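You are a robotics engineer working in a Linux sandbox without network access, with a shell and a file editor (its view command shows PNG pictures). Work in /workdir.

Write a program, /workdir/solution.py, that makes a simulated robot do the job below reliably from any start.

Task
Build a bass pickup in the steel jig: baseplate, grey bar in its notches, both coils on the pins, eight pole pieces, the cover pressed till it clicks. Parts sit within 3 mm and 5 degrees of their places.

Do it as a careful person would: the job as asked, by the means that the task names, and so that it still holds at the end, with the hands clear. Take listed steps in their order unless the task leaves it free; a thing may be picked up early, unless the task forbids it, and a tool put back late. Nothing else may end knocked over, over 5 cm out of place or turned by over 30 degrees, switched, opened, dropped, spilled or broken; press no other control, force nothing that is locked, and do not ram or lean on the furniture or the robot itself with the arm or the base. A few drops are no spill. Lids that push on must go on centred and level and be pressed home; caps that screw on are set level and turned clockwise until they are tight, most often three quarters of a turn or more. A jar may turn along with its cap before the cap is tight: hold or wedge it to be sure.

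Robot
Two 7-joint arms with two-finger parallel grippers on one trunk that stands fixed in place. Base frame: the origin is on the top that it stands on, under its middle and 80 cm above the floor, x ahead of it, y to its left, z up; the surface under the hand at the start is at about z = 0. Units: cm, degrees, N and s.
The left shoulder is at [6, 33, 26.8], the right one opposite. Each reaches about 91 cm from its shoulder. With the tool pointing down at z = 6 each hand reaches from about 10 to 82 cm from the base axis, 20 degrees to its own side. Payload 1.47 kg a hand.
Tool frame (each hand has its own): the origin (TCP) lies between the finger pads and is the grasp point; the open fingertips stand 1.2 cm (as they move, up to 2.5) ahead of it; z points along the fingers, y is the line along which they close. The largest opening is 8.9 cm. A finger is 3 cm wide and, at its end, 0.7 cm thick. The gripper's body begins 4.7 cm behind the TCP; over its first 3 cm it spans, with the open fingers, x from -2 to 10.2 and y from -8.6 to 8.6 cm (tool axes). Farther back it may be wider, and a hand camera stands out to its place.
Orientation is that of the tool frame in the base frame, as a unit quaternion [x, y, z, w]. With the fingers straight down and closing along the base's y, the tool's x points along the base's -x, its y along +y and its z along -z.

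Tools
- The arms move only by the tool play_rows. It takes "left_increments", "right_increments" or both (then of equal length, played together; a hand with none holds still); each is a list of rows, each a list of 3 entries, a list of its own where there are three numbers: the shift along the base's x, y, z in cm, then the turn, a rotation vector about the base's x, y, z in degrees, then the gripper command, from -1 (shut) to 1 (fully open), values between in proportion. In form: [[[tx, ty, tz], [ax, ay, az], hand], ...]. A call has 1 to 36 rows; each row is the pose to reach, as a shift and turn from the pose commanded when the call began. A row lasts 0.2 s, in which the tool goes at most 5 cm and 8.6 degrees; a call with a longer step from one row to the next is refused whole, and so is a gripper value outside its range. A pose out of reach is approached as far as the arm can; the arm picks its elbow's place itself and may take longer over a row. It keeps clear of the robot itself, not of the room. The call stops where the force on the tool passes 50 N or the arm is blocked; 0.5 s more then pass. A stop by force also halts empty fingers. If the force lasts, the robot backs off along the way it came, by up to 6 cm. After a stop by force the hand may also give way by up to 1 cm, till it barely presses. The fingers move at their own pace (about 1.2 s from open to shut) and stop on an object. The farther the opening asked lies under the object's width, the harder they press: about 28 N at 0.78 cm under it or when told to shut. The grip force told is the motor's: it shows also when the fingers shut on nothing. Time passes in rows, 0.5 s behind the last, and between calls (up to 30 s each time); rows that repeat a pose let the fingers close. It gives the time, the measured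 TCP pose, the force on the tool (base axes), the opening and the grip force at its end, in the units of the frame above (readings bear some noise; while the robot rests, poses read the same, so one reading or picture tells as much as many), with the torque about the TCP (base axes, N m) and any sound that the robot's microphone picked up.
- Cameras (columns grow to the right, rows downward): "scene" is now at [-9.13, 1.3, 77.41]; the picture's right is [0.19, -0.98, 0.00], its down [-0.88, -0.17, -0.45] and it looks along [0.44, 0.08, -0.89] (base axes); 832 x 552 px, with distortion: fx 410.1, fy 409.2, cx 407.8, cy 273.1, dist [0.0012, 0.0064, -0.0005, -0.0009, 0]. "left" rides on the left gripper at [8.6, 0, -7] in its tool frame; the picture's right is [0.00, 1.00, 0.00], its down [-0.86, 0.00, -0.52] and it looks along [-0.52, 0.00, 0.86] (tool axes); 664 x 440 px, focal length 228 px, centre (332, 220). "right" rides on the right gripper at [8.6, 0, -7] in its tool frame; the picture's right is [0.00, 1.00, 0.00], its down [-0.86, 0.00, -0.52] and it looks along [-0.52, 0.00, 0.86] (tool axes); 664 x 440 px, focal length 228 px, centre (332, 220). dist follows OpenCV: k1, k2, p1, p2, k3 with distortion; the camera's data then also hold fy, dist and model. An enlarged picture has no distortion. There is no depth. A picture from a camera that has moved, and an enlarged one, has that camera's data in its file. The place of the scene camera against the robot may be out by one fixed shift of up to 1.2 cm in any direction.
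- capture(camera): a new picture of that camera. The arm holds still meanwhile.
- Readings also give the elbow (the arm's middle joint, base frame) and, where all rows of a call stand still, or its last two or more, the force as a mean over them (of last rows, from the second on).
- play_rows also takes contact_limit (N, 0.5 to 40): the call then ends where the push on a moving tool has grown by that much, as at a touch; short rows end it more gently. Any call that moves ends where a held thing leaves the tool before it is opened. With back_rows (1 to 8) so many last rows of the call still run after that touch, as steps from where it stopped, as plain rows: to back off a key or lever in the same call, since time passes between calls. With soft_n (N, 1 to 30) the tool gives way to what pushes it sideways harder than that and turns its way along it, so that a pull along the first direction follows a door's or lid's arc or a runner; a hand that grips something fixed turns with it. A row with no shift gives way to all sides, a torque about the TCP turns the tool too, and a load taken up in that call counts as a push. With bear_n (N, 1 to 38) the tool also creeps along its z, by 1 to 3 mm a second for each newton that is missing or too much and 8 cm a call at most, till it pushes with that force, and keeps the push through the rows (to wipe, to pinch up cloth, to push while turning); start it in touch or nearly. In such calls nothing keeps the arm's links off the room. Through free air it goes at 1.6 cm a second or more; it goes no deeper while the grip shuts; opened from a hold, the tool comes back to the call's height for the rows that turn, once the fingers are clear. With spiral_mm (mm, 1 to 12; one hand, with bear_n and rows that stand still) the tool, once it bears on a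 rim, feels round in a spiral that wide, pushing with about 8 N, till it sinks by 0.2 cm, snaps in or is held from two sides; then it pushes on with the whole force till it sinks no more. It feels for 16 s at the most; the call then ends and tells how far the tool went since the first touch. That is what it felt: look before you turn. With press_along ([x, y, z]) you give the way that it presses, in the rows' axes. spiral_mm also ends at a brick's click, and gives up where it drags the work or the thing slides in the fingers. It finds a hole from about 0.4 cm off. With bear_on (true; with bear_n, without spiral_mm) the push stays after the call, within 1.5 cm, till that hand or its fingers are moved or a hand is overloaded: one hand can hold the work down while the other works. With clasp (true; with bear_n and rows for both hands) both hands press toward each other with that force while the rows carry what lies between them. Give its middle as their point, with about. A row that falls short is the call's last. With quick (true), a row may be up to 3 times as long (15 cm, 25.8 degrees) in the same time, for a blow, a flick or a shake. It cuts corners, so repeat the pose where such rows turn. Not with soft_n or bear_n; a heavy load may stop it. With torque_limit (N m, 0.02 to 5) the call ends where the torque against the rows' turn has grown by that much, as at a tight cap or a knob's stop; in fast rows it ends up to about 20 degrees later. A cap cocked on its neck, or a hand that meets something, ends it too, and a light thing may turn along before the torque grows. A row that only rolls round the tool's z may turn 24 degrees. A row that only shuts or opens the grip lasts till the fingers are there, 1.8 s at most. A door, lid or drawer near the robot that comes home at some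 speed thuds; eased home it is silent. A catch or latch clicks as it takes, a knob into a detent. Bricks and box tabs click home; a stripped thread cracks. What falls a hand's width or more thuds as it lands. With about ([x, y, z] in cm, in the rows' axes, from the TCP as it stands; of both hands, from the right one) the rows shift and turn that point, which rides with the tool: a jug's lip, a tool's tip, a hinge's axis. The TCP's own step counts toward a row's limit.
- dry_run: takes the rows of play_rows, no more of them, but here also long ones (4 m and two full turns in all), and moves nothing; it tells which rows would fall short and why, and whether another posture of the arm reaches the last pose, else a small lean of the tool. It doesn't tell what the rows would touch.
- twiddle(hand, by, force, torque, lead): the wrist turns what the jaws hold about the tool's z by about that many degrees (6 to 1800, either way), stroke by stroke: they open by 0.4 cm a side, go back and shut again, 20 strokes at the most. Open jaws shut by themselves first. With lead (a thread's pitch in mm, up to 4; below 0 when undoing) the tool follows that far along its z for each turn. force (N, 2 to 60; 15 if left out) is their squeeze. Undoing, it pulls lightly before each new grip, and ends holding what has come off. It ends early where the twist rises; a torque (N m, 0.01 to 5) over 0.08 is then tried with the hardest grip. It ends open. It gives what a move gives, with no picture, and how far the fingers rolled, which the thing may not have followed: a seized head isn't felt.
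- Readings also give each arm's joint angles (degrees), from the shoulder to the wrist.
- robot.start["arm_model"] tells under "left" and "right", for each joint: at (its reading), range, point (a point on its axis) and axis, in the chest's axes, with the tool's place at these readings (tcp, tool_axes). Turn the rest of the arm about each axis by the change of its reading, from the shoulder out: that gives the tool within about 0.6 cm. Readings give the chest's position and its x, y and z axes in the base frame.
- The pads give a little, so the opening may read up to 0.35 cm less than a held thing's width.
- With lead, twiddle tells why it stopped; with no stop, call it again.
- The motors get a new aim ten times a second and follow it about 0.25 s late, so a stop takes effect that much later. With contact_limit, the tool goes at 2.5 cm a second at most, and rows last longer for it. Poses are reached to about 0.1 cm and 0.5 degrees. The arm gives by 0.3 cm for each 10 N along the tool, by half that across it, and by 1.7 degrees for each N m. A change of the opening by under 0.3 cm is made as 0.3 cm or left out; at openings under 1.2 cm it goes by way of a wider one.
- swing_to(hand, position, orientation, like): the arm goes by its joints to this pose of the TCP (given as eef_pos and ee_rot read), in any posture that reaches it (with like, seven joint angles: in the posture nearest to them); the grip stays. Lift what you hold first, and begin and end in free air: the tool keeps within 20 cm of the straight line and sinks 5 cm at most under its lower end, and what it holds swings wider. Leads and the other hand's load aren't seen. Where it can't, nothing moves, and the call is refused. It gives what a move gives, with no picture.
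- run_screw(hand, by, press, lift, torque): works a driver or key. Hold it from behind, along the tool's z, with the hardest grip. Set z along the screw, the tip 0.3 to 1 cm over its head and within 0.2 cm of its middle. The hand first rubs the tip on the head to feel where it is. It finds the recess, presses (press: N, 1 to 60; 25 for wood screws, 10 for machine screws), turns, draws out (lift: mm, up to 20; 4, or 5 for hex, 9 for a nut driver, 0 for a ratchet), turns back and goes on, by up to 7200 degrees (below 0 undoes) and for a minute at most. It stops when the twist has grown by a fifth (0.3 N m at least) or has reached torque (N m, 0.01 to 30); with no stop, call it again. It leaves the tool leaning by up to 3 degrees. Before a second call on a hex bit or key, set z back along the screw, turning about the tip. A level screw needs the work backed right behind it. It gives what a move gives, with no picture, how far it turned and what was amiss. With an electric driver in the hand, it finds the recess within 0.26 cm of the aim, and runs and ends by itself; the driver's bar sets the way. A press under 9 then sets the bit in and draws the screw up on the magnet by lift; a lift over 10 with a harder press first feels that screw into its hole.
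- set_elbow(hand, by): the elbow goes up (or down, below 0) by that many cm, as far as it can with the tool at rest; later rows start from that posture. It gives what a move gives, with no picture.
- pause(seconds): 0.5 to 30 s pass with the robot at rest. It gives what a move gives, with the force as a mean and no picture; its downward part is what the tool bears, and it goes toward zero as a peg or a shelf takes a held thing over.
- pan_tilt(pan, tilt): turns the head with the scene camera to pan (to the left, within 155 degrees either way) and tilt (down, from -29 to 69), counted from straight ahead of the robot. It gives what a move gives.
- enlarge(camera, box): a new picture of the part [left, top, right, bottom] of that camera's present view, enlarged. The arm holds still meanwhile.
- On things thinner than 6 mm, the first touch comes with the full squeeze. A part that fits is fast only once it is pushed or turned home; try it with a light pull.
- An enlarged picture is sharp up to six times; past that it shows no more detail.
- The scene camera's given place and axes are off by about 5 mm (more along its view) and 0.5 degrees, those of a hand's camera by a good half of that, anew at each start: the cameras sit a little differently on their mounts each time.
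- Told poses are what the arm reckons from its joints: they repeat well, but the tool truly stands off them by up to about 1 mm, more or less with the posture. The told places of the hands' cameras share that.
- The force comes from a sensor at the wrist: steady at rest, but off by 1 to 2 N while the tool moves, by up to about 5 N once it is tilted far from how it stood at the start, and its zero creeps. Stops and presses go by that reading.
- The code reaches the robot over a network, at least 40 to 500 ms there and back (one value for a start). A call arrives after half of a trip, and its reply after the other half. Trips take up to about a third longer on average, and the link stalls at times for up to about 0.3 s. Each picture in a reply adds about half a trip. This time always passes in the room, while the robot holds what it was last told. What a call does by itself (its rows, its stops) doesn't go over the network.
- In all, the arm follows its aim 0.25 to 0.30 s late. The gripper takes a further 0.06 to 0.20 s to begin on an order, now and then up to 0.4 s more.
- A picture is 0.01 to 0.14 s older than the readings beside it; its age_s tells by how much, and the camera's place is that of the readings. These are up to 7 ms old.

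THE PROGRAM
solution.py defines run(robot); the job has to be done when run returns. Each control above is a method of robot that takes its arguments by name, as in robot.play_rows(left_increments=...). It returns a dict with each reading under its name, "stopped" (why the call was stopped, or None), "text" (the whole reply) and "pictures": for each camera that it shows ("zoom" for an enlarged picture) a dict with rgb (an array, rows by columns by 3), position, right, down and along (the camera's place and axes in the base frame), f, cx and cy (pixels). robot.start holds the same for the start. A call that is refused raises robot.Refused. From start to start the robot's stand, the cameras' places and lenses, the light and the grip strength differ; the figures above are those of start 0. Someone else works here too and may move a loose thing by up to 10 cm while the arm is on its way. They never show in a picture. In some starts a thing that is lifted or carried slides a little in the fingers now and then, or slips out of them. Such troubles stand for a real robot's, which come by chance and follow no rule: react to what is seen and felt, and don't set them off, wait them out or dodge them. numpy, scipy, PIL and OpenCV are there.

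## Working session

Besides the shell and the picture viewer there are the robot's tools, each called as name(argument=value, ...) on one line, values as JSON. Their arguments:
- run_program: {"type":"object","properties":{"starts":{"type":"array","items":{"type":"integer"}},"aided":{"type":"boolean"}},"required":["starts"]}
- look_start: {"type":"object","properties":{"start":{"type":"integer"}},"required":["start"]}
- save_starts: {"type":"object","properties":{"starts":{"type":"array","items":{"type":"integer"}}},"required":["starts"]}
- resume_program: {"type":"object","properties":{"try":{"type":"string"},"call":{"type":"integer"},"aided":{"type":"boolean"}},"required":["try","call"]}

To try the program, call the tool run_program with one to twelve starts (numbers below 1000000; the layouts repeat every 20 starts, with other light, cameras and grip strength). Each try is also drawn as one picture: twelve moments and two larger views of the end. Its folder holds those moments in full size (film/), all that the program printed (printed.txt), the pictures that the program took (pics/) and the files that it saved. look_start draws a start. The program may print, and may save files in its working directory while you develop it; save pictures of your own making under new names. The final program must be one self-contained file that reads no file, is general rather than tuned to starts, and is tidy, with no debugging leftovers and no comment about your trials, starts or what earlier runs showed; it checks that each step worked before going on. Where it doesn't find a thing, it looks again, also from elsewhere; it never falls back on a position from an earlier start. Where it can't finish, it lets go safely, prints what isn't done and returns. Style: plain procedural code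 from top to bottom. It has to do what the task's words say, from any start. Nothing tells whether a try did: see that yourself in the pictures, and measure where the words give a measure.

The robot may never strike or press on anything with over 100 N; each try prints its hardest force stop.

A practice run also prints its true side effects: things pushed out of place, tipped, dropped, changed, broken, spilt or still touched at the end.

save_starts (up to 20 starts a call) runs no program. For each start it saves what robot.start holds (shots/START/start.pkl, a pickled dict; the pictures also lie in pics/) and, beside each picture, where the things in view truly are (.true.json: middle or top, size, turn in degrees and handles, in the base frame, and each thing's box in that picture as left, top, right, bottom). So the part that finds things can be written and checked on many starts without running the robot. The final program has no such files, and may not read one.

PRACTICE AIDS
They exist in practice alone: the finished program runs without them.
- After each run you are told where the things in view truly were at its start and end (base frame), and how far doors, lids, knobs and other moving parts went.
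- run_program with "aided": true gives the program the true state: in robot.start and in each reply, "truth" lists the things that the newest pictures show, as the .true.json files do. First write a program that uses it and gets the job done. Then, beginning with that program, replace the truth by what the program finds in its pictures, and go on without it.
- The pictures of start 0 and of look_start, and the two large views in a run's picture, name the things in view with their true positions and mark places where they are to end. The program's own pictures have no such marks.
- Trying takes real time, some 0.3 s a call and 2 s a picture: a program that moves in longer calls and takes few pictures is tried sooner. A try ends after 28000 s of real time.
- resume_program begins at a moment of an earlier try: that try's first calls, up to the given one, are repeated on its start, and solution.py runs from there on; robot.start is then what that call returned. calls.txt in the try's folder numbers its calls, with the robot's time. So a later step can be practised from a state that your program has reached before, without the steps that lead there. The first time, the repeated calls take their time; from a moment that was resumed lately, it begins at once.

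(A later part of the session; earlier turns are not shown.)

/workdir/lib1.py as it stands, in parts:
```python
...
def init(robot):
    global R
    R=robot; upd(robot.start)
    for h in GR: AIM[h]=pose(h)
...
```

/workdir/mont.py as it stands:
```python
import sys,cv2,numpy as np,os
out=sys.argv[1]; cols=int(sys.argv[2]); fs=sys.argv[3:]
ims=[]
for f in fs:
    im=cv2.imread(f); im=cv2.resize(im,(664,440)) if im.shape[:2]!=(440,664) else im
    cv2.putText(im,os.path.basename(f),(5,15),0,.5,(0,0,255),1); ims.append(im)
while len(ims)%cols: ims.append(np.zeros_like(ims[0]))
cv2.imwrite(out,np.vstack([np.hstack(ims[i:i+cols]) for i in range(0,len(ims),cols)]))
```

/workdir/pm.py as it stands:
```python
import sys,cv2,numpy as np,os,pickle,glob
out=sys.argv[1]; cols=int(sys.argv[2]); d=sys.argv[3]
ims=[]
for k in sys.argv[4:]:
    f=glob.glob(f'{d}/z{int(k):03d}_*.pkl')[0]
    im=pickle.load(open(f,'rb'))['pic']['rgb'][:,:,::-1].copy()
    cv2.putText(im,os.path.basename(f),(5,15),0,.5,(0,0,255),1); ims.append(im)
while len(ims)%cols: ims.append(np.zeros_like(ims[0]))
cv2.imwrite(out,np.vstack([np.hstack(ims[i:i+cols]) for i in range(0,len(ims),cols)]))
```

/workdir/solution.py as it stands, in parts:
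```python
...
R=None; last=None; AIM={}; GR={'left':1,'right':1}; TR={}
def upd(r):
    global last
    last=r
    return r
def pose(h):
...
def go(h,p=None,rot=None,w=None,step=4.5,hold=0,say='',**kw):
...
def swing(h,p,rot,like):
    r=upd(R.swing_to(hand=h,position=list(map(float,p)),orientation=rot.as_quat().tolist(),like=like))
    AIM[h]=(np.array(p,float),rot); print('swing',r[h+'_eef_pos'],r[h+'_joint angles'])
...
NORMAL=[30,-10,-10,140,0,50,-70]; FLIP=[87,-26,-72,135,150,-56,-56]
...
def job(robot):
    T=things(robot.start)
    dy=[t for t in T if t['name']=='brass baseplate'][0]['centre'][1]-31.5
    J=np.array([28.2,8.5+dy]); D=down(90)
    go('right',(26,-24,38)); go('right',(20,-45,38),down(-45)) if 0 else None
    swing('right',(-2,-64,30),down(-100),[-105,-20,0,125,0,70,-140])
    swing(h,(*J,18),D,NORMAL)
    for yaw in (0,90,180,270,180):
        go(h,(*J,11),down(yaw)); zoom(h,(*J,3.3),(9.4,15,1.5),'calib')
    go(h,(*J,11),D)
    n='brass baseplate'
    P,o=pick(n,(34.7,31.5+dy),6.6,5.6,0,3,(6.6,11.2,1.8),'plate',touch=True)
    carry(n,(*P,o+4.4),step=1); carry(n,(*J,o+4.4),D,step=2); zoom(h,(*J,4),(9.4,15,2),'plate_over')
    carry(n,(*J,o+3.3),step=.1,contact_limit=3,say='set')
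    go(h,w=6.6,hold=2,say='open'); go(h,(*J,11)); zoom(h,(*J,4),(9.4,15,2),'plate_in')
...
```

```bash
cd /workdir && cat runs/009_start1/printed.txt | cut -c1-220 | head -80; ls runs/009_start1 runs/009_start1/film
```

```text
2  right [ 26. -24.  38.] -> [ 25.95 -24.05  37.96]  F [0.0, 0.1, 0.2] w 8.88 0.0 [  70  -56  -21  130  -18  103 -127] []
swing [28.75, -46.86, 34.77] [3.8, -45.0, -19.4, 131.6, -17.2, 92.7, -147.7]
swing [28.18, 3.53, 17.98] [37.0, -16.4, 15.5, 141.5, 5.2, 54.7, -41.2]
10  left [28.2  3.5 11. ] -> [28.17  3.52 10.98]  F [-0.5, -0.2, -0.1] w 8.88 0.1 [  46   -8    7  147    1   41 -128] []
       calib [('jig', [28.2, 3.5, 2.7], -90.0, 0), ('board', [28.2, 3.5, 2.3], -90.0, 0)]
14  left [28.2  3.5 11. ] -> [28.23  3.48 10.96]  F [-0.6, -0.2, 0.2] w 8.88 0.0 [ 38  -8  15 147   3  41 -39] []
       calib [('jig', [28.2, 3.5, 2.7], -90.0, 0), ('board', [28.2, 3.5, 2.3], -90.0, 0)]
17  left [28.2  3.5 11. ] -> [28.23  3.52 10.95]  F [-0.5, -0.6, 0.1] w 8.88 0.2 [ 30  -9  23 147   5  41  49] []
       calib [('jig', [28.2, 3.5, 2.7], -90.0, 0), ('board', [28.2, 3.5, 2.3], -90.0, 0)]
20  left [28.2  3.5 11. ] -> [28.25  3.49 10.97]  F [-0.8, -0.5, 0.2] w 8.88 0.1 [ 21  -9  32 147   8  41 137] []
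       calib [('jig', [28.2, 3.5, 2.7], -90.0, 0), ('board', [28.2, 3.5, 2.3], -90.0, 0)]
24  left [28.2  3.5 11. ] -> [28.24  3.46 11.  ]  F [-0.7, -0.5, -0.1] w 8.88 0.0 [ 29  -9  24 147   5  41  49] []
       calib [('jig', [28.2, 3.5, 2.7], -90.0, 0), ('board', [28.2, 3.5, 2.3], -90.0, 0)]
27  left [28.2  3.5 11. ] -> [28.14  3.46 11.01]  F [-0.1, -0.4, -0.2] w 8.88 0.0 [ 37  -8  17 147   3  41 -39] []
29  left [34.7  26.5  11.01] -> [34.68 26.55 10.99]  F [-0.9, -0.5, -0.1] w 6.59 0.0 [ 22 -24 -10 161  -6  42 -73] []
30  left [34.7 26.5  9.5] -> [34.68 26.47  9.52]  F [0.0, -0.6, -0.1] w 6.59 0.1 [ 22 -21 -10 162  -6  39 -73] []
       plate_pre [('baseplate', [34.7, 26.5, 2.5], -90.0, 0)]
31  left [34.7 26.5  4.1] -> [34.68 26.57  4.11]  F [-0.8, 0.2, 0.2] w 6.59 0.0 [ 23 -10 -11 164  -5  25 -74] []
34 touch left [34.7 26.5  3. ] -> [34.77 26.51  3.6 ] stopped in row 7 (left hand): the force on the tool changed by as much F [-0.5, -0.2, 0.6] w 6.59 0.0 [ 23  -8 -11 165  -4  24 -74] []
34  left [34.7  26.5   3.83] -> [34.67 26.51  3.81]  F [-0.2, -0.3, 0.0] w 6.59 0.0 [ 23  -9 -11 165  -4  24 -74] []
36 grip left [34.7  26.5   3.83] -> [34.69 26.51  3.84]  F [0.0, -0.3, 0.7] w 5.59 26.0 [ 23  -9 -11 165  -4  24 -74] []
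       plate_grip [('baseplate', [34.6, 26.5, 2.5], -90.0, 0)]
38  left [34.7  26.5   6.63] -> [34.71 26.55  6.61]  F [-0.5, -0.3, -0.6] w 5.59 25.7 [ 22 -16 -11 164  -6  32 -73] []
        in hand [-0.01 -0.05 -1.41] -90.0 0
41  left [28.2   3.5   6.63] -> [28.18  3.45  6.58]  F [-0.3, -0.3, -0.6] w 5.59 26.0 [ 40  -1  13 149   0  32 -37] []
        in hand [-0.08 -0.05 -1.38] -90.0 0
       plate_over [('baseplate', [28.1, 3.4, 5.2], -90.0, 0), ('jig', [28.2, 3.5, 2.7], -90.0, 0), ('board', [28.2, 3.5, 2.3], -90.0, 0)]
43 set left [28.2   3.5   5.53] -> [28.23  3.46  6.04] stopped in row 8 (left hand): the force on the tool changed by as much F [-0.1, -0.7, 1.0] w 5.59 26.1 [ 40   0  13 149   0  31 -37] []
        in hand [-0.13 -0.06 -1.34] -90.0 0
45 open left [28.2   3.5   6.04] -> [28.23  3.45  6.04]  F [-0.6, 0.1, 0.3] w 6.64 0.0 [ 40   0  13 149   0  31 -37] []
46  left [28.2  3.5 11. ] -> [28.15  3.55 10.97]  F [-0.5, -0.3, -0.4] w 6.64 0.0 [ 40  -8  13 148   3  41 -39] []
       plate_in [('baseplate', [28.2, 3.5, 4.3], -90.0, 0), ('jig', [28.2, 3.5, 2.7], -90.0, 0), ('board', [28.2, 3.5, 2.3], -90.0, 0)]
48  left [33. 22. 18.] -> [32.96 22.03 17.95]  F [-0.6, -0.2, 0.4] w 6.64 0.1 [ 28 -34  -6 155  -3  58 -65] []
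swing [33.0, 21.95, 17.99] [109.5, -13.9, -77.4, 127.9, 163.4, -56.3, -48.1]
Traceback (most recent call last):
  File "solution.py", line 111, in run
    try: job(robot)
         ~~~^^^^^^^
  File "solution.py", line 130, in job
    P,o=pick(n,(20.8,31.5+dy),3,1.2,.5,2.9,(4,9.5,1),'bar',yawlo=-135)
        ~~~~^^^^^^^^^^^^^^^^^^^^^^^^^^^^^^^^^^^^^^^^^^^^^^^^^^^^^^^^^^
  File "solution.py", line 89, in pick
    go(h,(*P,max(pose(h)[0][2],9.5)),down(yaw),w=wopen); go(h,(*P,9.5))
                 ~~~~^^^
  File "solution.py", line 9, in pose
    return np.array(last[h+'_eef_pos'],float), Rot.from_quat(last[h+'_ee_rot'])
                    ~~~~^^^^^^^^^^^^^^
KeyError: 'left_eef_pos'
runs/009_start1:
calls.txt
film
film.png
pics
printed.txt
solution.py
z001_calib.pkl
z002_calib.pkl
z003_calib.pkl
z004_calib.pkl
z005_calib.pkl
z006_plate_pre.pkl
z007_plate_grip.pkl
z008_plate_over.pkl
z009_plate_in.pkl

runs/009_start1/film:
00_0s.png
01_7s.png
02_14s.png
03_14s.png
04_20s.png
05_27s.png
06_33s.png
07_41s.png
08_46s.png
09_46s.png
10_53s.png
11_53s.png
```

View /workdir/runs/009_start2/film.png

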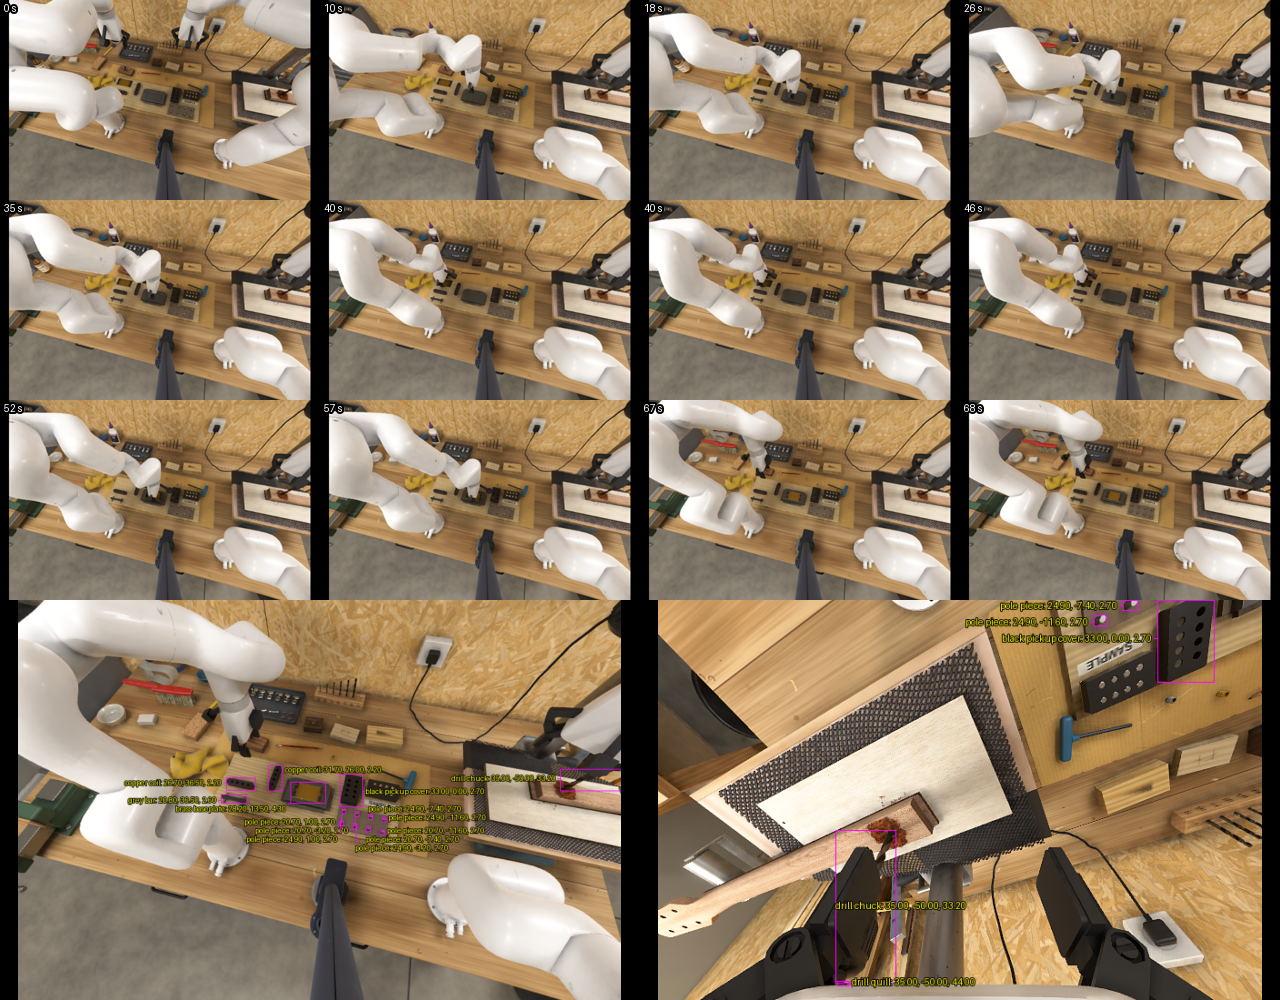

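```bash
cd /workdir && cp solution.py aided1.py && cat lib1.py > solution.py && cat >> solution.py <<'E'
def run(robot):
    init(robot)
    for pan,tilt in ((-50,30),(-50,0),(45,30),(0,10)):
        r=robot.pan_tilt(pan=pan,tilt=tilt); robot.capture(camera='scene')
E
```

```text
(no output)
```

run_program(starts=[2])

```text
start 2: the program ran to its end; ended at 12 s after 8 calls; force stops 0; side effects: none; picture: runs/010_start2/film.png
truly, at the start (base frame, cm): brass baseplate middle [34.7, 36.5, 2.5], turned -90.0 degrees; copper coil middle [26.7, 36.5, 2.2], turned -90.0 degrees; copper coil middle [31.7, 26.0, 2.2], turned 0.0 degrees; pole piece middle [20.7, 1.0, 2.7], turned -90.0 degrees; pole piece middle [20.7, -3.2, 2.7], turned -90.0 degrees; pole piece middle [20.7, -7.4, 2.7], turned -90.0 degrees; pole piece middle [20.7, -11.6, 2.7], turned -90.0 degrees; pole piece middle [24.9, 1.0, 2.7], turned -90.0 degrees; pole piece middle [24.9, -3.2, 2.7], turned -90.0 degrees; pole piece middle [24.9, -7.4, 2.7], turned -90.0 degrees; pole piece middle [24.9, -11.6, 2.7], turned -90.0 degrees; black pickup cover middle [33.0, 0.0, 2.7], turned 0.0 degrees; black neck bolt middle [45.0, 39.0, 4.0], turned -98.0 degrees; mahogany trial block middle [45.0, 39.0, 1.8], turned -98.0 degrees; steel threaded insert middle [42.5, 0.0, 1.0], turned -70.0 degrees; brass threaded insert middle [45.5, 8.5, 1.0], turned -70.0 degrees
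truly, at the end (base frame, cm): brass baseplate middle [34.7, 36.5, 2.5], turned -90.0 degrees; copper coil middle [26.7, 36.5, 2.2], turned -90.0 degrees; copper coil middle [31.7, 26.0, 2.2], turned 0.0 degrees; pole piece middle [24.9, 1.0, 2.7], turned -90.0 degrees; black pickup cover middle [33.0, 0.0, 2.7], turned 0.0 degrees; black neck bolt middle [45.0, 39.0, 4.0], turned -98.0 degrees; mahogany trial block middle [45.0, 39.0, 1.8], turned -98.0 degrees; steel threaded insert middle [42.5, 0.0, 1.0], turned -70.0 degrees; brass threaded insert middle [45.5, 8.5, 1.0], turned -70.0 degrees; maple offcut middle [57.5, 6.5, 0.9], turned -97.0 degrees; pine block middle [58.5, -8.0, 1.7], turned -85.0 degrees; pencil middle [47.5, 22.0, 0.8], turned -82.0 degrees; yellow cloth middle [30.7, 55.9, 2.0], its own corners [[34.4, 57.6, 0.1], [28.1, 64.8, 0.1], [34.8, 58.8, 0.1], [28.2, 44.6, 0.4]], 23% lying open; long hex key middle [42.6, -13.6, 1.4], turned -12.0 degrees; neck ferrule middle [60.0, 32.0, 0.7], turned -90.0 degrees; cardboard sheet middle [33.8, 13.0, 0.2], turned -89.0 degrees
```

```bash
cd /workdir && ls runs/010_start2/pics && python3 mont.py v/a.png 2 $(ls runs/010_start2/pics/*scene.png | tail -4)
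```

```text
000_left.json
000_left.png
000_right.json
000_right.png
000_scene.json
000_scene.png
002_scene.json
002_scene.png
004_scene.json
004_scene.png
006_scene.json
006_scene.png
008_scene.json
008_scene.png
```

View /workdir/v/a.png

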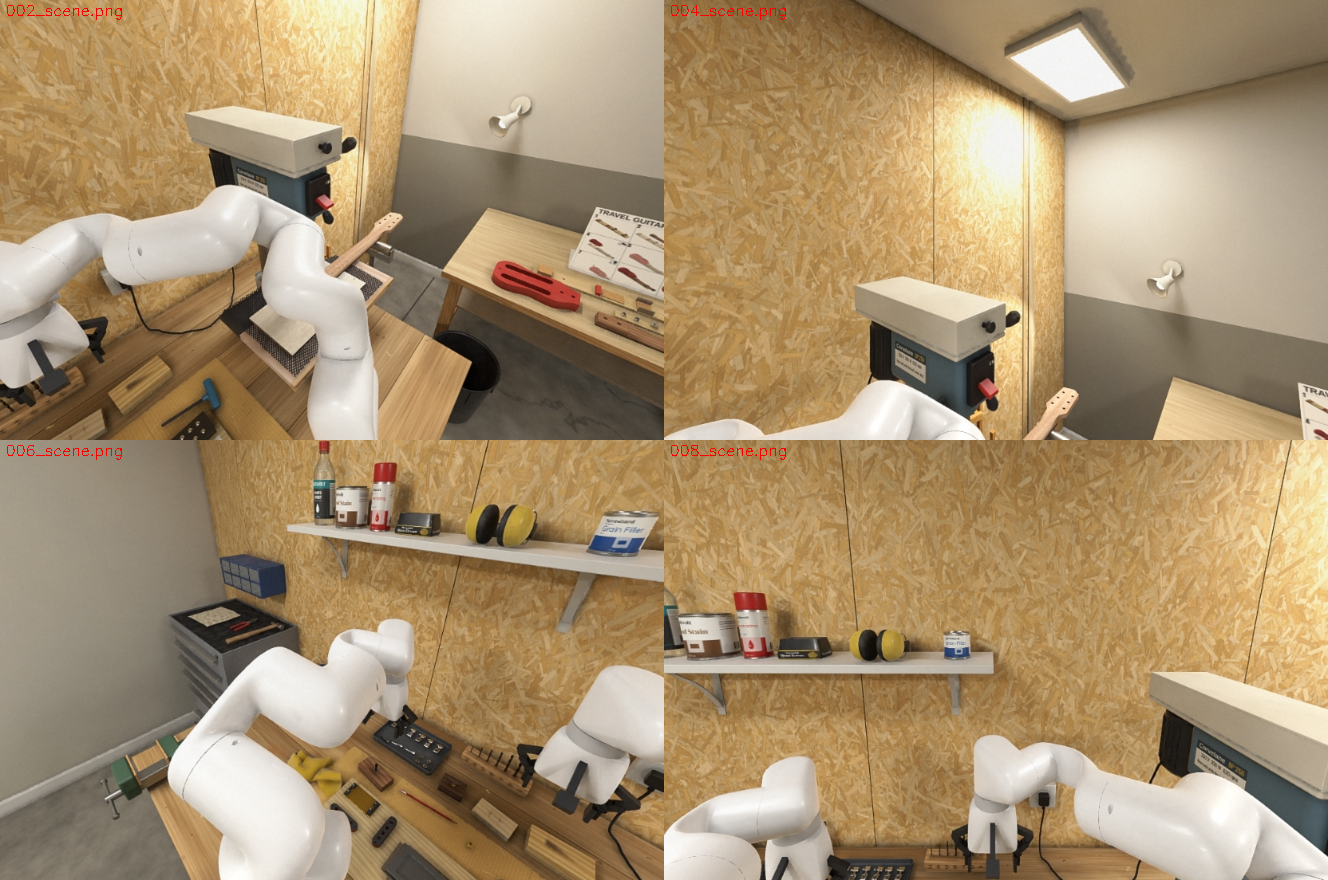

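```bash
cd /workdir && python3 - <<'E'
s=open('aided1.py').read()
s=s.replace("""def upd(r):
    global last
    last=r
    return r""","""def upd(r):
    global last
    last=r if 'left_eef_pos' in r else {**last,**r}
    return r""")
a=s.index("    go('right',(26,-24,38))"); b=s.index("    swing(h,(*J,18),D,NORMAL)")
s=s[:a]+"    go('right',(44,J[1]-30,55))\n"+s[b:]
open('aided1.py','w').write(s); open('solution.py','w').write(s)
E
```

```text
(no output)
```

run_program(starts=[1], aided=true)

```text
start 1: the program ran to its end; ended at 312 s after 198 calls; force stops 0; side effects: none; picture: runs/011_start1/film.png
truly, at the start (base frame, cm): brass baseplate middle [34.7, 26.5, 2.5], turned -90.0 degrees; grey bar middle [20.8, 26.5, 2.6], turned -90.0 degrees; copper coil middle [26.7, 26.5, 2.2], turned -90.0 degrees; copper coil middle [31.7, 16.0, 2.2], turned 0.0 degrees; pole piece middle [20.7, -9.0, 2.7], turned -90.0 degrees; pole piece middle [20.7, -13.2, 2.7], turned -90.0 degrees; pole piece middle [20.7, -17.4, 2.7], turned -90.0 degrees; pole piece middle [20.7, -21.6, 2.7], turned -90.0 degrees; pole piece middle [24.9, -9.0, 2.7], turned -90.0 degrees; pole piece middle [24.9, -13.2, 2.7], turned -90.0 degrees; pole piece middle [24.9, -17.4, 2.7], turned -90.0 degrees; pole piece middle [24.9, -21.6, 2.7], turned -90.0 degrees; black pickup cover middle [33.0, -10.0, 2.7], turned 0.0 degrees; steel threaded insert middle [42.5, -10.0, 1.0], turned -70.0 degrees; long hex key middle [42.6, -23.6, 1.4], turned -12.0 degrees; black neck bolt middle [45.0, 29.0, 4.0], turned -98.0 degrees
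truly, at the end (base frame, cm): brass baseplate middle [28.3, 3.4, 4.3], turned -90.0 degrees; grey bar middle [28.3, 3.4, 4.1], turned -90.0 degrees; copper coil middle [24.5, 3.5, 4.4], turned -89.0 degrees; copper coil middle [29.6, 3.4, 5.0], turned -90.0 degrees; pole piece middle [27.0, 6.3, 4.9], turned -90.0 degrees; pole piece middle [27.0, 4.4, 4.9], turned -90.0 degrees; pole piece middle [26.9, 2.5, 4.9], turned -90.0 degrees; pole piece middle [26.9, 0.5, 4.9], turned -90.0 degrees; pole piece middle [29.6, 4.3, 4.9], turned -91.0 degrees; pole piece middle [29.6, 2.4, 4.9], turned -91.0 degrees; pole piece middle [29.6, 0.5, 4.9], turned -90.0 degrees; black pickup cover middle [28.7, 3.0, 6.0], turned -89.0 degrees; steel pickup jig middle [28.3, 3.4, 2.7], turned -90.0 degrees; pickup assembly board middle [28.3, 3.4, 2.3], turned -90.0 degrees; cardboard sheet middle [33.8, 3.0, 0.2], turned -89.0 degrees; brass threaded insert middle [45.5, -1.5, 1.0], turned -70.0 degrees
truly, parts that move: left bench drawer slides from 0 (shut) to 340 (open) mm: 0 at the start, 0 to 0 on the way, 0 at the end; right bench drawer slides from 0 (shut) to 340 (open) mm: 0 at the start, 0 to 0 on the way, 0 at the end
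0  31 118 -14  46  68] []
        in hand [ 0.07 -0.01 -2.05] 0.0 0
301  left [28.2   3.5   9.56] -> [28.23  3.48  9.6 ]  F [-0.5, -0.5, -0.3] w 5.56 27.0 [ 15  -8  38 148   8  38 -42] []
        in hand [-0.03 -0.18 -2.  ] -90.0 0
       cover_over [('baseplate', [28.3, 3.5, 4.3], -90.0, 0), ('bar', [28.3, 3.5, 4.1], -90.0, 0), ('coil', [29.5, 3.5, 5.0], -90.0, 0), ('piece', [26.9, 4.5, 4.9], -90.0, 0), ('piece', [26.9, 2.6, 4.9], -90.0, 0), ('piece', [29.5, 4.4, 4.9], -91.0, 0), ('piece', [29.5, 2.5, 4.9], -91.0, 0), ('cover', [28.1, 3.3, 7.5], -90.0, 0)]
304 set left [28.2   3.5   6.46] -> [28.22  3.48  8.81] stopped in row 11 (left hand): the force on the tool changed by as muc F [-0.5, -0.4, 0.3] w 5.56 27.2 [ 15  -6  39 148   6  37 -42] []
        in hand [-0.12 -0.18 -2.01] -90.0 0
       cover_set [('baseplate', [28.3, 3.5, 4.3], -90.0, 0), ('bar', [28.3, 3.5, 4.1], -90.0, 0), ('coil', [29.5, 3.5, 5.0], -90.0, 0), ('piece', [26.9, 4.5, 4.9], -90.0, 0), ('piece', [26.9, 2.6, 4.9], -90.0, 0), ('piece', [29.5, 4.4, 4.9], -91.0, 0), ('piece', [29.5, 2.5, 4.9], -91.0, 0), ('cover', [28.1, 3.3, 6.8], -90.0, 0), ('jig', [28.2, 3.5, 2.7], -90.0, 0), ('board', [28.2, 3.5, 2.3], -90.0, 0)]
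   SHORT
309 press left [28.2   3.5   5.96] -> [28.64  3.08  8.25] stopped in row 22 (left hand): the force on the tool changed by as muc F [-0.8, -0.5, 1.8] w 5.56 27.3 [ 14  -4  39 148   4  35 -40] []
        in hand [-0.04 -0.08 -1.85] -89.0 5
9.3, -167.9]
right_elbow: [11.0, -33.2, 56.2]
left joints allow a turn about the tool's z of: [130.0, -250.0]
chest position: [0.01, -0.01, 26.78]
chest axes: [[1.0, 0.0, 0.0], [0.0, 1.0, 0.0], [0.0, 0.0, 1.0]]
head pan, tilt: [7.1, 63.6]
stopped in row 22 (left hand): the force on the tool changed by as much as was asked; the commanded pose now lies on the row's line, as far along as the tool got
311 open left [28.64  3.08  8.25] -> [28.63  3.1   8.23]  F [-0.9, 0.2, -0.1] w 7.05 0.1 [ 14  -4  39 148   4  35 -40] []
312  left [28.2  3.5 12. ] -> [28.2   3.48 11.93]  F [-0.1, -0.4, -0.1] w 7.05 0.1 [ 16 -12  37 147  11  43 -44] []
       cover_in [('baseplate', [28.3, 3.4, 4.3], -90.0, 0), ('bar', [28.3, 3.4, 4.1], -90.0, 0), ('coil', [29.6, 3.4, 5.0], -90.0, 0), ('piece', [27.0, 4.4, 4.9], -90.0, 0), ('piece', [26.9, 2.5, 4.9], -90.0, 0), ('piece', [29.6, 4.3, 4.9], -91.0, 0), ('piece', [29.6, 2.4, 4.9], -91.0, 0), ('cover', [28.7, 3.0, 6.0], -89.0, 12), ('jig', [28.3, 3.4, 2.7], -90.0, 0), ('board', [28.3, 3.4, 2.3], -90.0, 0)]
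```

```bash
cd /workdir && cat runs/011_start1/printed.txt | cut -c1-200 | sed -e 's/stopped in row/SIR/; s/(left hand): the force on the tool changed by as.* F/ F/' | sed -n '28,140p'
```

```text
        in hand [-0.13  0.1  -1.33] -90.0 0
44 open left [28.2   3.5   6.03] -> [28.23  3.5   6.03]  F [-0.5, 0.1, 0.1] w 6.64 0.1 [ 40   0  13 150   0  31 -37] []
46  left [28.2  3.5 11. ] -> [28.17  3.55 10.97]  F [0.0, 0.0, -0.2] w 6.64 0.1 [ 40  -8  13 148   3  41 -39] []
       plate_in [('baseplate', [28.2, 3.5, 4.3], -90.0, 0), ('jig', [28.2, 3.5, 2.7], -90.0, 0), ('board', [28.2, 3.5, 2.3], -90.0, 0)]
48  left [33. 22. 18.] -> [32.96 22.   18.02]  F [-0.4, -0.3, 0.1] w 6.64 0.1 [ 28 -34  -6 155  -4  58 -65] []
swing [33.03, 22.02, 17.94] [110.6, -14.6, -78.4, 127.9, 162.8, -56.5, -47.7]
53  left [20.8  26.5  17.94] -> [20.81 26.51 17.92]  F [0.1, -0.2, -0.2] w 3.05 0.0 [ 80 -39 -34 154 156 -62 -26] []
54  left [20.8 26.5  9.5] -> [20.8  26.54  9.52]  F [-0.2, -0.2, 0.1] w 3.05 0.1 [ 84 -28 -44 161 152 -43 -26] []
       bar_pre [('bar', [20.8, 26.5, 2.6], -90.0, 0)]
56  left [20.8  26.5   4.92] -> [20.77 26.48  4.92]  F [-0.3, 0.2, 0.0] w 3.05 0.0 [ 90 -16 -53 163 153 -30 -28] []
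58 grip left [20.8  26.5   4.92] -> [20.76 26.49  4.92]  F [-0.5, 0.2, 0.0] w 1.24 24.6 [ 90 -16 -53 163 153 -30 -28] []
       bar_grip [('bar', [20.7, 26.5, 2.6], -90.0, 0)]
60  left [20.8  26.5   6.02] -> [20.81 26.5   5.97]  F [-0.1, -0.5, -0.6] w 1.24 25.3 [ 87 -19 -50 163 152 -33 -27] []
        in hand [-0.01  0.   -2.27] -90.0 0
62  left [34.5  26.5   6.02] -> [34.53 26.53  5.95]  F [-0.1, -0.2, -0.4] w 1.24 25.0 [ 133  -27 -107  138  139  -42  -32] []
        in hand [-0.03 -0.03 -2.35] -90.0 0
66  left [34.5  26.5   3.82] -> [34.54 26.52  4.17] SIR 18  F [-0.3, 0.2, 0.7] w 1.24 24.5 [ 137  -28 -111  139  136  -40  -29] []
        in hand [-0.04 -0.02 -2.27] -90.0 0
68  left [34.5  26.5   4.17] -> [34.54 26.52  4.16]  F [-0.7, 0.1, 0.3] w 2.97 0.2 [ 137  -28 -111  139  136  -40  -29] []
69  left [34.5 26.5 18. ] -> [34.48 26.46 18.02]  F [-0.7, -0.1, -0.4] w 2.97 0.0 [107 -25 -77 129 152 -60 -44] []
swing [34.5, 26.54, 17.96] [15.2, -33.0, -2.3, 155.0, -1.4, 57.9, -76.2]
74  left [34.5  26.5  17.96] -> [34.51 26.51 17.97]  F [-0.5, -0.5, -0.6] w 2.97 0.1 [ 15 -33  -2 155  -1  58 -76] []
75  left [34.5 26.5  9.5] -> [34.46 26.56  9.52]  F [-0.5, -0.5, -0.4] w 2.97 0.1 [ 15 -22  -3 163  -2  39 -76] []
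       bar_pre [('bar', [34.5, 26.5, 1.9], -90.0, 0)]
78  left [34.5  26.5   4.22] -> [34.49 26.48  4.24]  F [-0.4, -0.4, 0.1] w 2.97 0.1 [ 16 -10  -3 165  -1  25 -76] []
80 grip left [34.5  26.5   4.22] -> [34.5  26.48  4.24]  F [-0.3, -0.5, 0.2] w 1.24 27.9 [ 16 -10  -3 165  -1  25 -76] []
       bar_grip [('bar', [34.4, 26.5, 1.9], -90.0, 0)]
81  left [34.5  26.5   8.32] -> [34.51 26.5   8.3 ]  F [-0.6, -0.2, -0.5] w 1.24 27.9 [ 16 -19  -3 163  -2  36 -76] []
        in hand [-0.01  0.   -2.3 ] -90.0 0
84  left [28.2   3.5   8.32] -> [28.15  3.48  8.28]  F [-0.3, -0.7, -0.4] w 1.24 27.9 [ 32  -4  21 149   3  35 -39] []
        in hand [-0.05  0.02 -2.38] -90.0 0
86  left [28.2   3.5   7.22] -> [28.19  3.51  7.2 ]  F [-0.5, -0.2, -0.4] w 1.24 28.1 [ 32  -2  21 149   2  33 -38] []
        in hand [-0.09 -0.01 -2.3 ] -90.0 0
       bar_over [('baseplate', [28.2, 3.5, 4.3], -90.0, 0), ('bar', [28.1, 3.5, 4.9], -90.0, 0), ('jig', [28.2, 3.5, 2.7], -90.0, 0), ('board', [28.2, 3.5, 2.3], -90.0, 0)]
89 set left [28.2   3.5   5.82] -> [28.21  3.5   6.41] SIR 11  F [-0.3, -0.2, 0.1] w 1.24 27.6 [ 32  -1  21 149   1  32 -38] []
        in hand [-0.11  0.   -2.31] -90.0 0
91 open left [28.2   3.5   6.41] -> [28.21  3.5   6.41]  F [-0.4, -0.3, -0.1] w 2.05 0.1 [ 32  -1  21 149   1  32 -38] []
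92  left [28.2  3.5 11. ] -> [28.21  3.58 11.05]  F [-0.4, -0.1, -0.2] w 2.05 0.1 [ 33  -9  21 147   5  41 -41] []
       bar_in [('baseplate', [28.2, 3.5, 4.3], -90.0, 0), ('bar', [28.1, 3.5, 4.1], -90.0, 0), ('jig', [28.2, 3.5, 2.7], -90.0, 0), ('board', [28.2, 3.5, 2.3], -90.0, 0)]
95  left [31.7  16.   11.05] -> [31.73 16.02 11.05]  F [-0.5, 0.2, 0.0] w 3.97 0.0 [ 14 -22  20 158  11  43  25] []
96  left [31.7 16.   9.5] -> [31.67 16.02  9.52]  F [-0.6, -0.4, -0.2] w 3.97 0.1 [ 14 -19  21 160  11  39  25] []
       coil_pre [('coil', [31.7, 16.0, 2.2], 0.0, 0)]
98  left [31.7  16.    4.61] -> [31.68 16.02  4.58]  F [-0.1, -0.3, -0.4] w 3.97 0.0 [ 12  -8  22 162   8  27  28] []
100 grip left [31.7  16.    4.61] -> [31.68 16.02  4.58]  F [-0.4, -0.7, -0.2] w 2.4 27.8 [ 12  -9  22 162   8  27  28] []
       coil_grip [('coil', [31.7, 16.0, 2.2], 0.0, 0)]
102  left [31.7  16.    9.11] -> [31.62 16.06  9.1 ]  F [-0.4, -0.5, -0.7] w 2.4 28.1 [ 14 -18  21 160  11  38  26] []
        in hand [ 0.08 -0.06 -2.4 ] 0.0 0
105  left [29.45  3.5   9.11] -> [29.46  3.48  9.09]  F [-0.4, -0.3, -1.0] w 2.4 27.9 [ 30  -4  22 147   3  37 -40] []
        in hand [-0.06 -0.08 -2.39] -90.0 0
106  left [29.45  3.5   8.51] -> [29.46  3.47  8.52]  F [-0.6, -0.1, -0.8] w 2.4 27.5 [ 30  -3  22 147   2  36 -40] []
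        in hand [-0.06 -0.07 -2.32] -90.0 0
       coil_over [('baseplate', [28.2, 3.5, 4.3], -90.0, 0), ('bar', [28.1, 3.5, 4.1], -90.0, 0), ('coil', [29.4, 3.4, 6.2], -90.0, 0), ('jig', [28.2, 3.5, 2.7], -90.0, 0)]
108 set left [29.45  3.5   6.81] -> [29.45  3.46  8.2 ] SIR 7  F [-0.8, -0.2, 0.6] w 2.4 27.9 [ 30  -3  22 147   2  35 -40] []
        in hand [-0.05 -0.06 -2.4 ] -90.0 0
110 open left [29.45  3.5   8.2 ] -> [29.45  3.46  8.2 ]  F [-0.5, 0.0, -0.1] w 3.16 0.1 [ 30  -3  22 147   2  35 -40] []
111  left [29.45  3.5  12.  ] -> [29.47  3.48 12.  ]  F [-0.2, -0.5, 0.5] w 3.16 0.1 [ 30  -9  22 145   5  43 -42] []
       coil_in [('baseplate', [28.2, 3.5, 4.3], -90.0, 0), ('bar', [28.1, 3.5, 4.1], -90.0, 0), ('coil', [29.4, 3.4, 5.8], -90.0, 0), ('jig', [28.2, 3.5, 2.7], -90.0, 0), ('board', [28.2, 3.5, 2.3], -
114  left [26.7 26.5 12. ] -> [26.63 26.46 11.98]  F [-0.1, -0.1, -0.2] w 3.97 0.1 [ 18 -48  -1 174  -1  54 -72] []
115  left [26.7 26.5  9.5] -> [26.63 26.54  9.46]  F [-0.5, 0.0, 0.0] w 3.97 0.1 [ 18 -44  -1 176  -1  48 -72] []
       coil_pre [('coil', [26.7, 26.5, 2.2], -90.0, 0)]
117  left [26.7  26.5   4.91] -> [26.68 26.48  4.89]  F [-0.3, -0.3, 0.1] w 3.97 0.1 [ 18 -31  -1 179  -1  32 -72] []
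119 grip left [26.7  26.5   4.91] -> [26.68 26.48  4.89]  F [-0.3, -0.4, 0.2] w 2.4 28.1 [ 18 -31  -1 179  -1  32 -72] []
       coil_grip [('coil', [26.6, 26.5, 2.2], -90.0, 0)]
120  left [26.7  26.5   9.41] -> [26.67 26.51  9.39]  F [-0.9, 0.2, -0.9] w 2.4 27.9 [ 18 -43  -1 176  -1  47 -72] []
        in hand [-0.07 -0.01 -2.69] -90.0 0
124  left [26.95  3.5   9.41] -> [26.92  3.48  9.35]  F [-0.5, -0.3, -0.5] w 2.4 27.6 [ 34  -8  21 150   4  38 -39] []
        in hand [-0.02  0.02 -2.65] -90.0 0
125  left [26.95  3.5   8.81] -> [26.91  3.52  8.86]  F [-1.6, -0.4, 1.4] w 2.4 28.7 [ 34  -7  21 150   4  37 -38] []
        in hand [-0.11 -0.02 -2.66] -90.0 0
       coil_over [('baseplate', [28.3, 3.5, 4.3], -90.0, 0), ('bar', [28.2, 3.5, 4.1], -90.0, 0), ('coil', [26.8, 3.5, 6.2], -90.0, 0), ('coil', [29.4, 3.4, 5.8], -90.0, 15), ('jig', [28.2, 3.5, 2.7],
126 set left [26.95  3.5   7.11] -> [26.92  3.54  8.81] SIR 4  F [-0.2, 0.0, -0.6] w 2.4 28.1 [ 34  -7  21 150   4  36 -38] []
        in hand [-0.12  0.06 -2.71] -90.0 0
128 open left [26.95  3.5   8.81] -> [26.9   3.53  8.82]  F [-0.2, 0.0, -0.1] w 3.16 0.1 [ 34  -7  21 150   4  36 -38] []
129  left [26.95  3.5  12.  ] -> [26.97  3.51 12.02]  F [-0.7, -0.2, -0.1] w 3.16 0.1 [ 34 -12  21 148   6  43 -40] []
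       coil_in [('baseplate', [28.3, 3.5, 4.3], -90.0, 0), ('bar', [28.3, 3.5, 4.1], -90.0, 0), ('coil', [29.5, 3.5, 5.0], -90.0, 0), ('jig', [28.2, 3.5, 2.7], -90.0, 0), ('board', [28.2, 3.5, 2.3], -
130  left [24.9  -9.   12.02] -> [24.9  -9.01 11.99]  F [-0.2, -0.7, 0.1] w 2.16 0.1 [ 38   8  28 128  -5  46 -20] []
131  left [24.9 -9.   9.5] -> [24.86 -9.03  9.41]  F [-0.3, -0.4, -0.5] w 2.16 0.0 [ 39  11  27 129  -8  42 -18] []
       pole_pre [('piece', [24.9, -9.0, 2.7], -90.0, 0)]
133  left [24.9  -9.    5.41] -> [24.9  -8.98  5.36]  F [-0.2, -0.6, -0.2] w 2.16 0.1 [ 40  16  25 130 -12  36 -15] []
135 grip left [24.9  -9.    5.41] -> [24.92 -8.97  5.37]  F [0.9, -0.4, 0.0] w 0.97 28.7 [ 40  16  25 130 -12  36 -15] []
       pole_grip [('piece', [24.8, -9.0, 2.7], -90.0, 2)]
137  left [24.9  -9.   10.11] -> [24.91 -9.04 10.13]  F [-0.6, -0.4, -0.6] w 0.97 27.9 [ 38  10  28 129  -7  43 -19] []
        in hand [-0.01 -0.06 -2.73] -90.0 2
140  left [29.45  6.35 10.11] -> [29.39  6.44 10.06]  F [-0.9, -0.2, -0.4] w 0.97 27.8 [ 29 -10  20 151   5  39 -45] []
        in hand [-0.09 -0.04 -2.66] -90.0 2
       pole_over [('piece', [29.3, 6.3, 7.4], -90.0, 2)]
143 set left [29.45  6.35  7.81] -> [29.48  6.37  9.38] SIR 10  F [0.0, -0.1, 0.0] w 0.97 27.5 [ 29  -9  20 151   5  38 -45] []
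        in hand [-0.08 -0.07 -2.68] -90.0 2
144 open left [29.45  6.35  9.38] -> [29.49  6.36  9.38]  F [0.1, -0.1, 0.0] w 2.05 0.1 [ 29  -9  20 151   5  38 -45] []
145  left [29.45  6.35 11.  ] -> [29.44  6.32 11.05]  F [-0.6, -0.6, -0.1] w 2.05 0.0 [ 30 -12  20 150   6  41 -46] []
       pole_in [('baseplate', [28.3, 3.5, 4.3], -90.0, 0), ('bar', [28.2, 3.5, 4.1], -90.0, 0), ('coil', [29.5, 3.5, 5.0], -90.0, 0), ('jig', [28.2, 3.5, 2.7], -90.0, 0), ('board', [28.2, 3.5, 2.3], -
147  left [ 24.9  -13.2   11.05] -> [ 24.85 -13.21  11.05]  F [-0.5, -0.1, -0.2] w 2.05 0.0 [ 40  16  29 119 -11  47 -14] []
148  left [ 24.9 -13.2   9.5] -> [ 24.91 -13.17   9.53]  F [-0.3, -0.3, -0.3] w 2.05 0.2 [ 41  18  28 120 -12  45 -14] []
       pole_pre [('piece', [24.9, -13.2, 2.7], -90.0, 0)]
150  left [ 24.9  -13.2    5.41] -> [ 24.9  -13.2    5.46]  F [-0.6, -0.3, 0.2] w 2.05 0.1 [ 42  23  26 121 -16  39 -11] []
152 grip left [ 24.9  -13.2    5.41] -> [ 24.91 -13.19   5.43]  F [0.2, 0.0, 0.3] w 0.97 27.5 [ 42  23  26 121 -16  39 -11] []
154  left [ 24.9  -13.2   10.11] -> [ 24.87 -13.19  10.14]  F [-0.7, -0.1, -0.4] w 0.97 28.0 [ 40  17  29 120 -12  46 -14] []
        in hand [-0.07 -0.01 -2.74] -90.0 2
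157  left [29.45  4.45 10.11] -> [29.42  4.46 10.17]  F [-0.5, -0.3, -0.4] w 0.97 27.3 [ 28  -8  23 148   5  39 -43] []
        in hand [-0.02 -0.06 -2.77] -90.0 2
       pole_over [('baseplate', [28.3, 3.5, 4.3], -90.0, 0), ('bar', [28.2, 3.5, 4.1], -90.0, 0), ('coil', [29.5, 3.5, 5.0], -90.0, 0), ('piece', [29.5, 6.4, 4.9], -89.0, 0), ('piece', [29.4, 4.4, 7.4
162 set left [29.45  4.45  7.81] -> [29.5   4.41  8.23] SIR 22  F [-0.2, 0.0, -0.2] w 0.97 27.7 [ 27  -4  24 148   3  35 -41] []
        in hand [-0.1  -0.01 -2.73] -90.0 2
164 open left [29.45  4.45  8.23] -> [29.5   4.4   8.25]  F [-0.3, -0.1, 0.5] w 2.0 0.0 [ 27  -4  24 148   3  35 -41] []
165  left [29.45  4.45 11.  ] -> [29.46  4.48 11.02]  F [-0.4, 0.1, -0.2] w 2.05 0.1 [ 28  -9  23 147   5  41 -43] []
167  left [ 24.9  -17.4   11.02] -> [ 24.92 -17.32  11.12]  F [-0.4, -0.5, 0.2] w 2.05 0.1 [ 42  23  30 110 -15  50 -10] []
168  left [ 24.9 -17.4   9.5] -> [ 24.91 -17.34   9.55]  F [-0.2, -0.6, 0.1] w 2.05 0.1 [ 43  25  29 110 -16  48 -10] []
       pole_pre [('piece', [24.9, -17.4, 2.7], -90.0, 0)]
170  left [ 24.9  -17.4    5.41] -> [ 24.92 -17.33   5.41]  F [-0.6, 0.0, -0.1] w 2.05 0.1 [ 44  30  27 112 -19  43  -8] []
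173 grip left [ 24.9  -17.4    5.41] -> [ 24.93 -17.39   5.47]  F [-0.1, 1.0, 2.9] w 0.97 27.7 [ 44  30  27 111 -19  44  -8] []
174  left [ 24.9  -17.4   10.11] -> [ 24.92 -17.39  10.14]  F [-0.6, -0.3, -0.7] w 0.97 27.9 [ 43  24  29 110 -16  49 -10] []
        in hand [-0.12 -0.11 -2.74] -90.0 2
177  left [29.45  2.55 10.11] -> [29.47  2.58 10.13]  F [-0.7, -0.3, -0.2] w 0.97 28.2 [ 26  -5  27 145   3  39 -40] []
```

View /workdir/runs/011_start1/film.png

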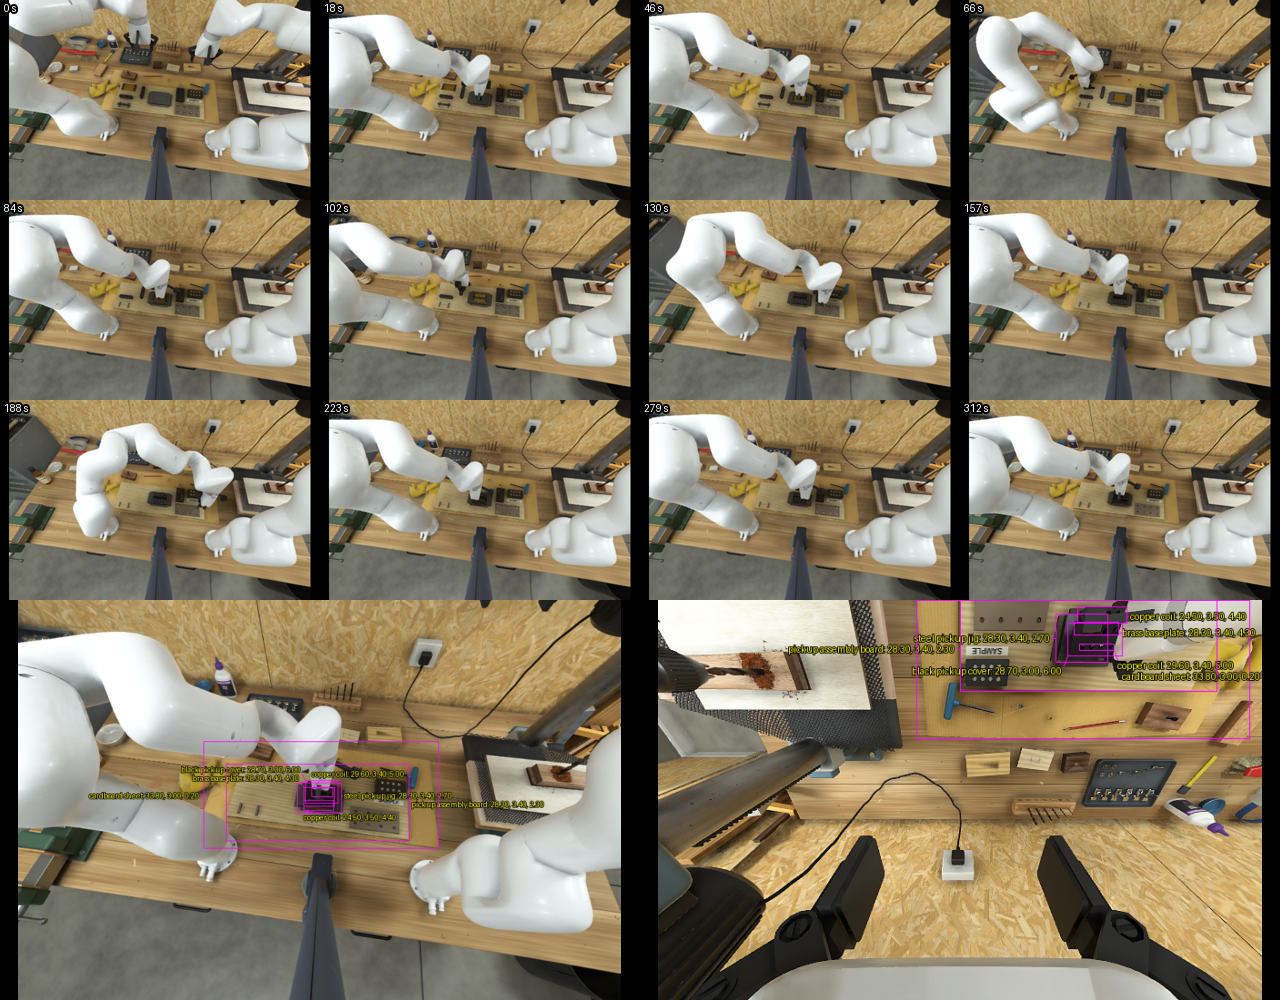

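```bash
cd /workdir && sed -n '68,84p' runs/011_start1/calls.txt | cut -c1-200; ls runs/011_start1/*.pkl | sed -n '10,24p'; python3 pm.py v/a.png 2 runs/011_start1 14 15 18 19
```

```text
68 106.2 s play_rows
69 106.3 s enlarge
70 108.5 s play_rows
71 110.2 s play_rows
72 111.1 s play_rows
73 111.3 s enlarge
74 111.5 s capture
75 113.7 s play_rows
76 114.6 s play_rows
77 114.7 s enlarge
78 116.7 s play_rows
79 118.6 s play_rows
80 118.8 s enlarge
81 120.5 s play_rows
82 123.8 s play_rows
83 124.7 s play_rows
84 124.9 s enlarge
runs/011_start1/z010_bar_pre.pkl
runs/011_start1/z011_bar_grip.pkl
runs/011_start1/z012_bar_pre.pkl
runs/011_start1/z013_bar_grip.pkl
runs/011_start1/z014_bar_over.pkl
runs/011_start1/z015_bar_in.pkl
runs/011_start1/z016_coil_pre.pkl
runs/011_start1/z017_coil_grip.pkl
runs/011_start1/z018_coil_over.pkl
runs/011_start1/z019_coil_in.pkl
runs/011_start1/z020_coil_pre.pkl
runs/011_start1/z021_coil_grip.pkl
runs/011_start1/z022_coil_over.pkl
runs/011_start1/z023_coil_in.pkl
runs/011_start1/z024_pole_pre.pkl
```

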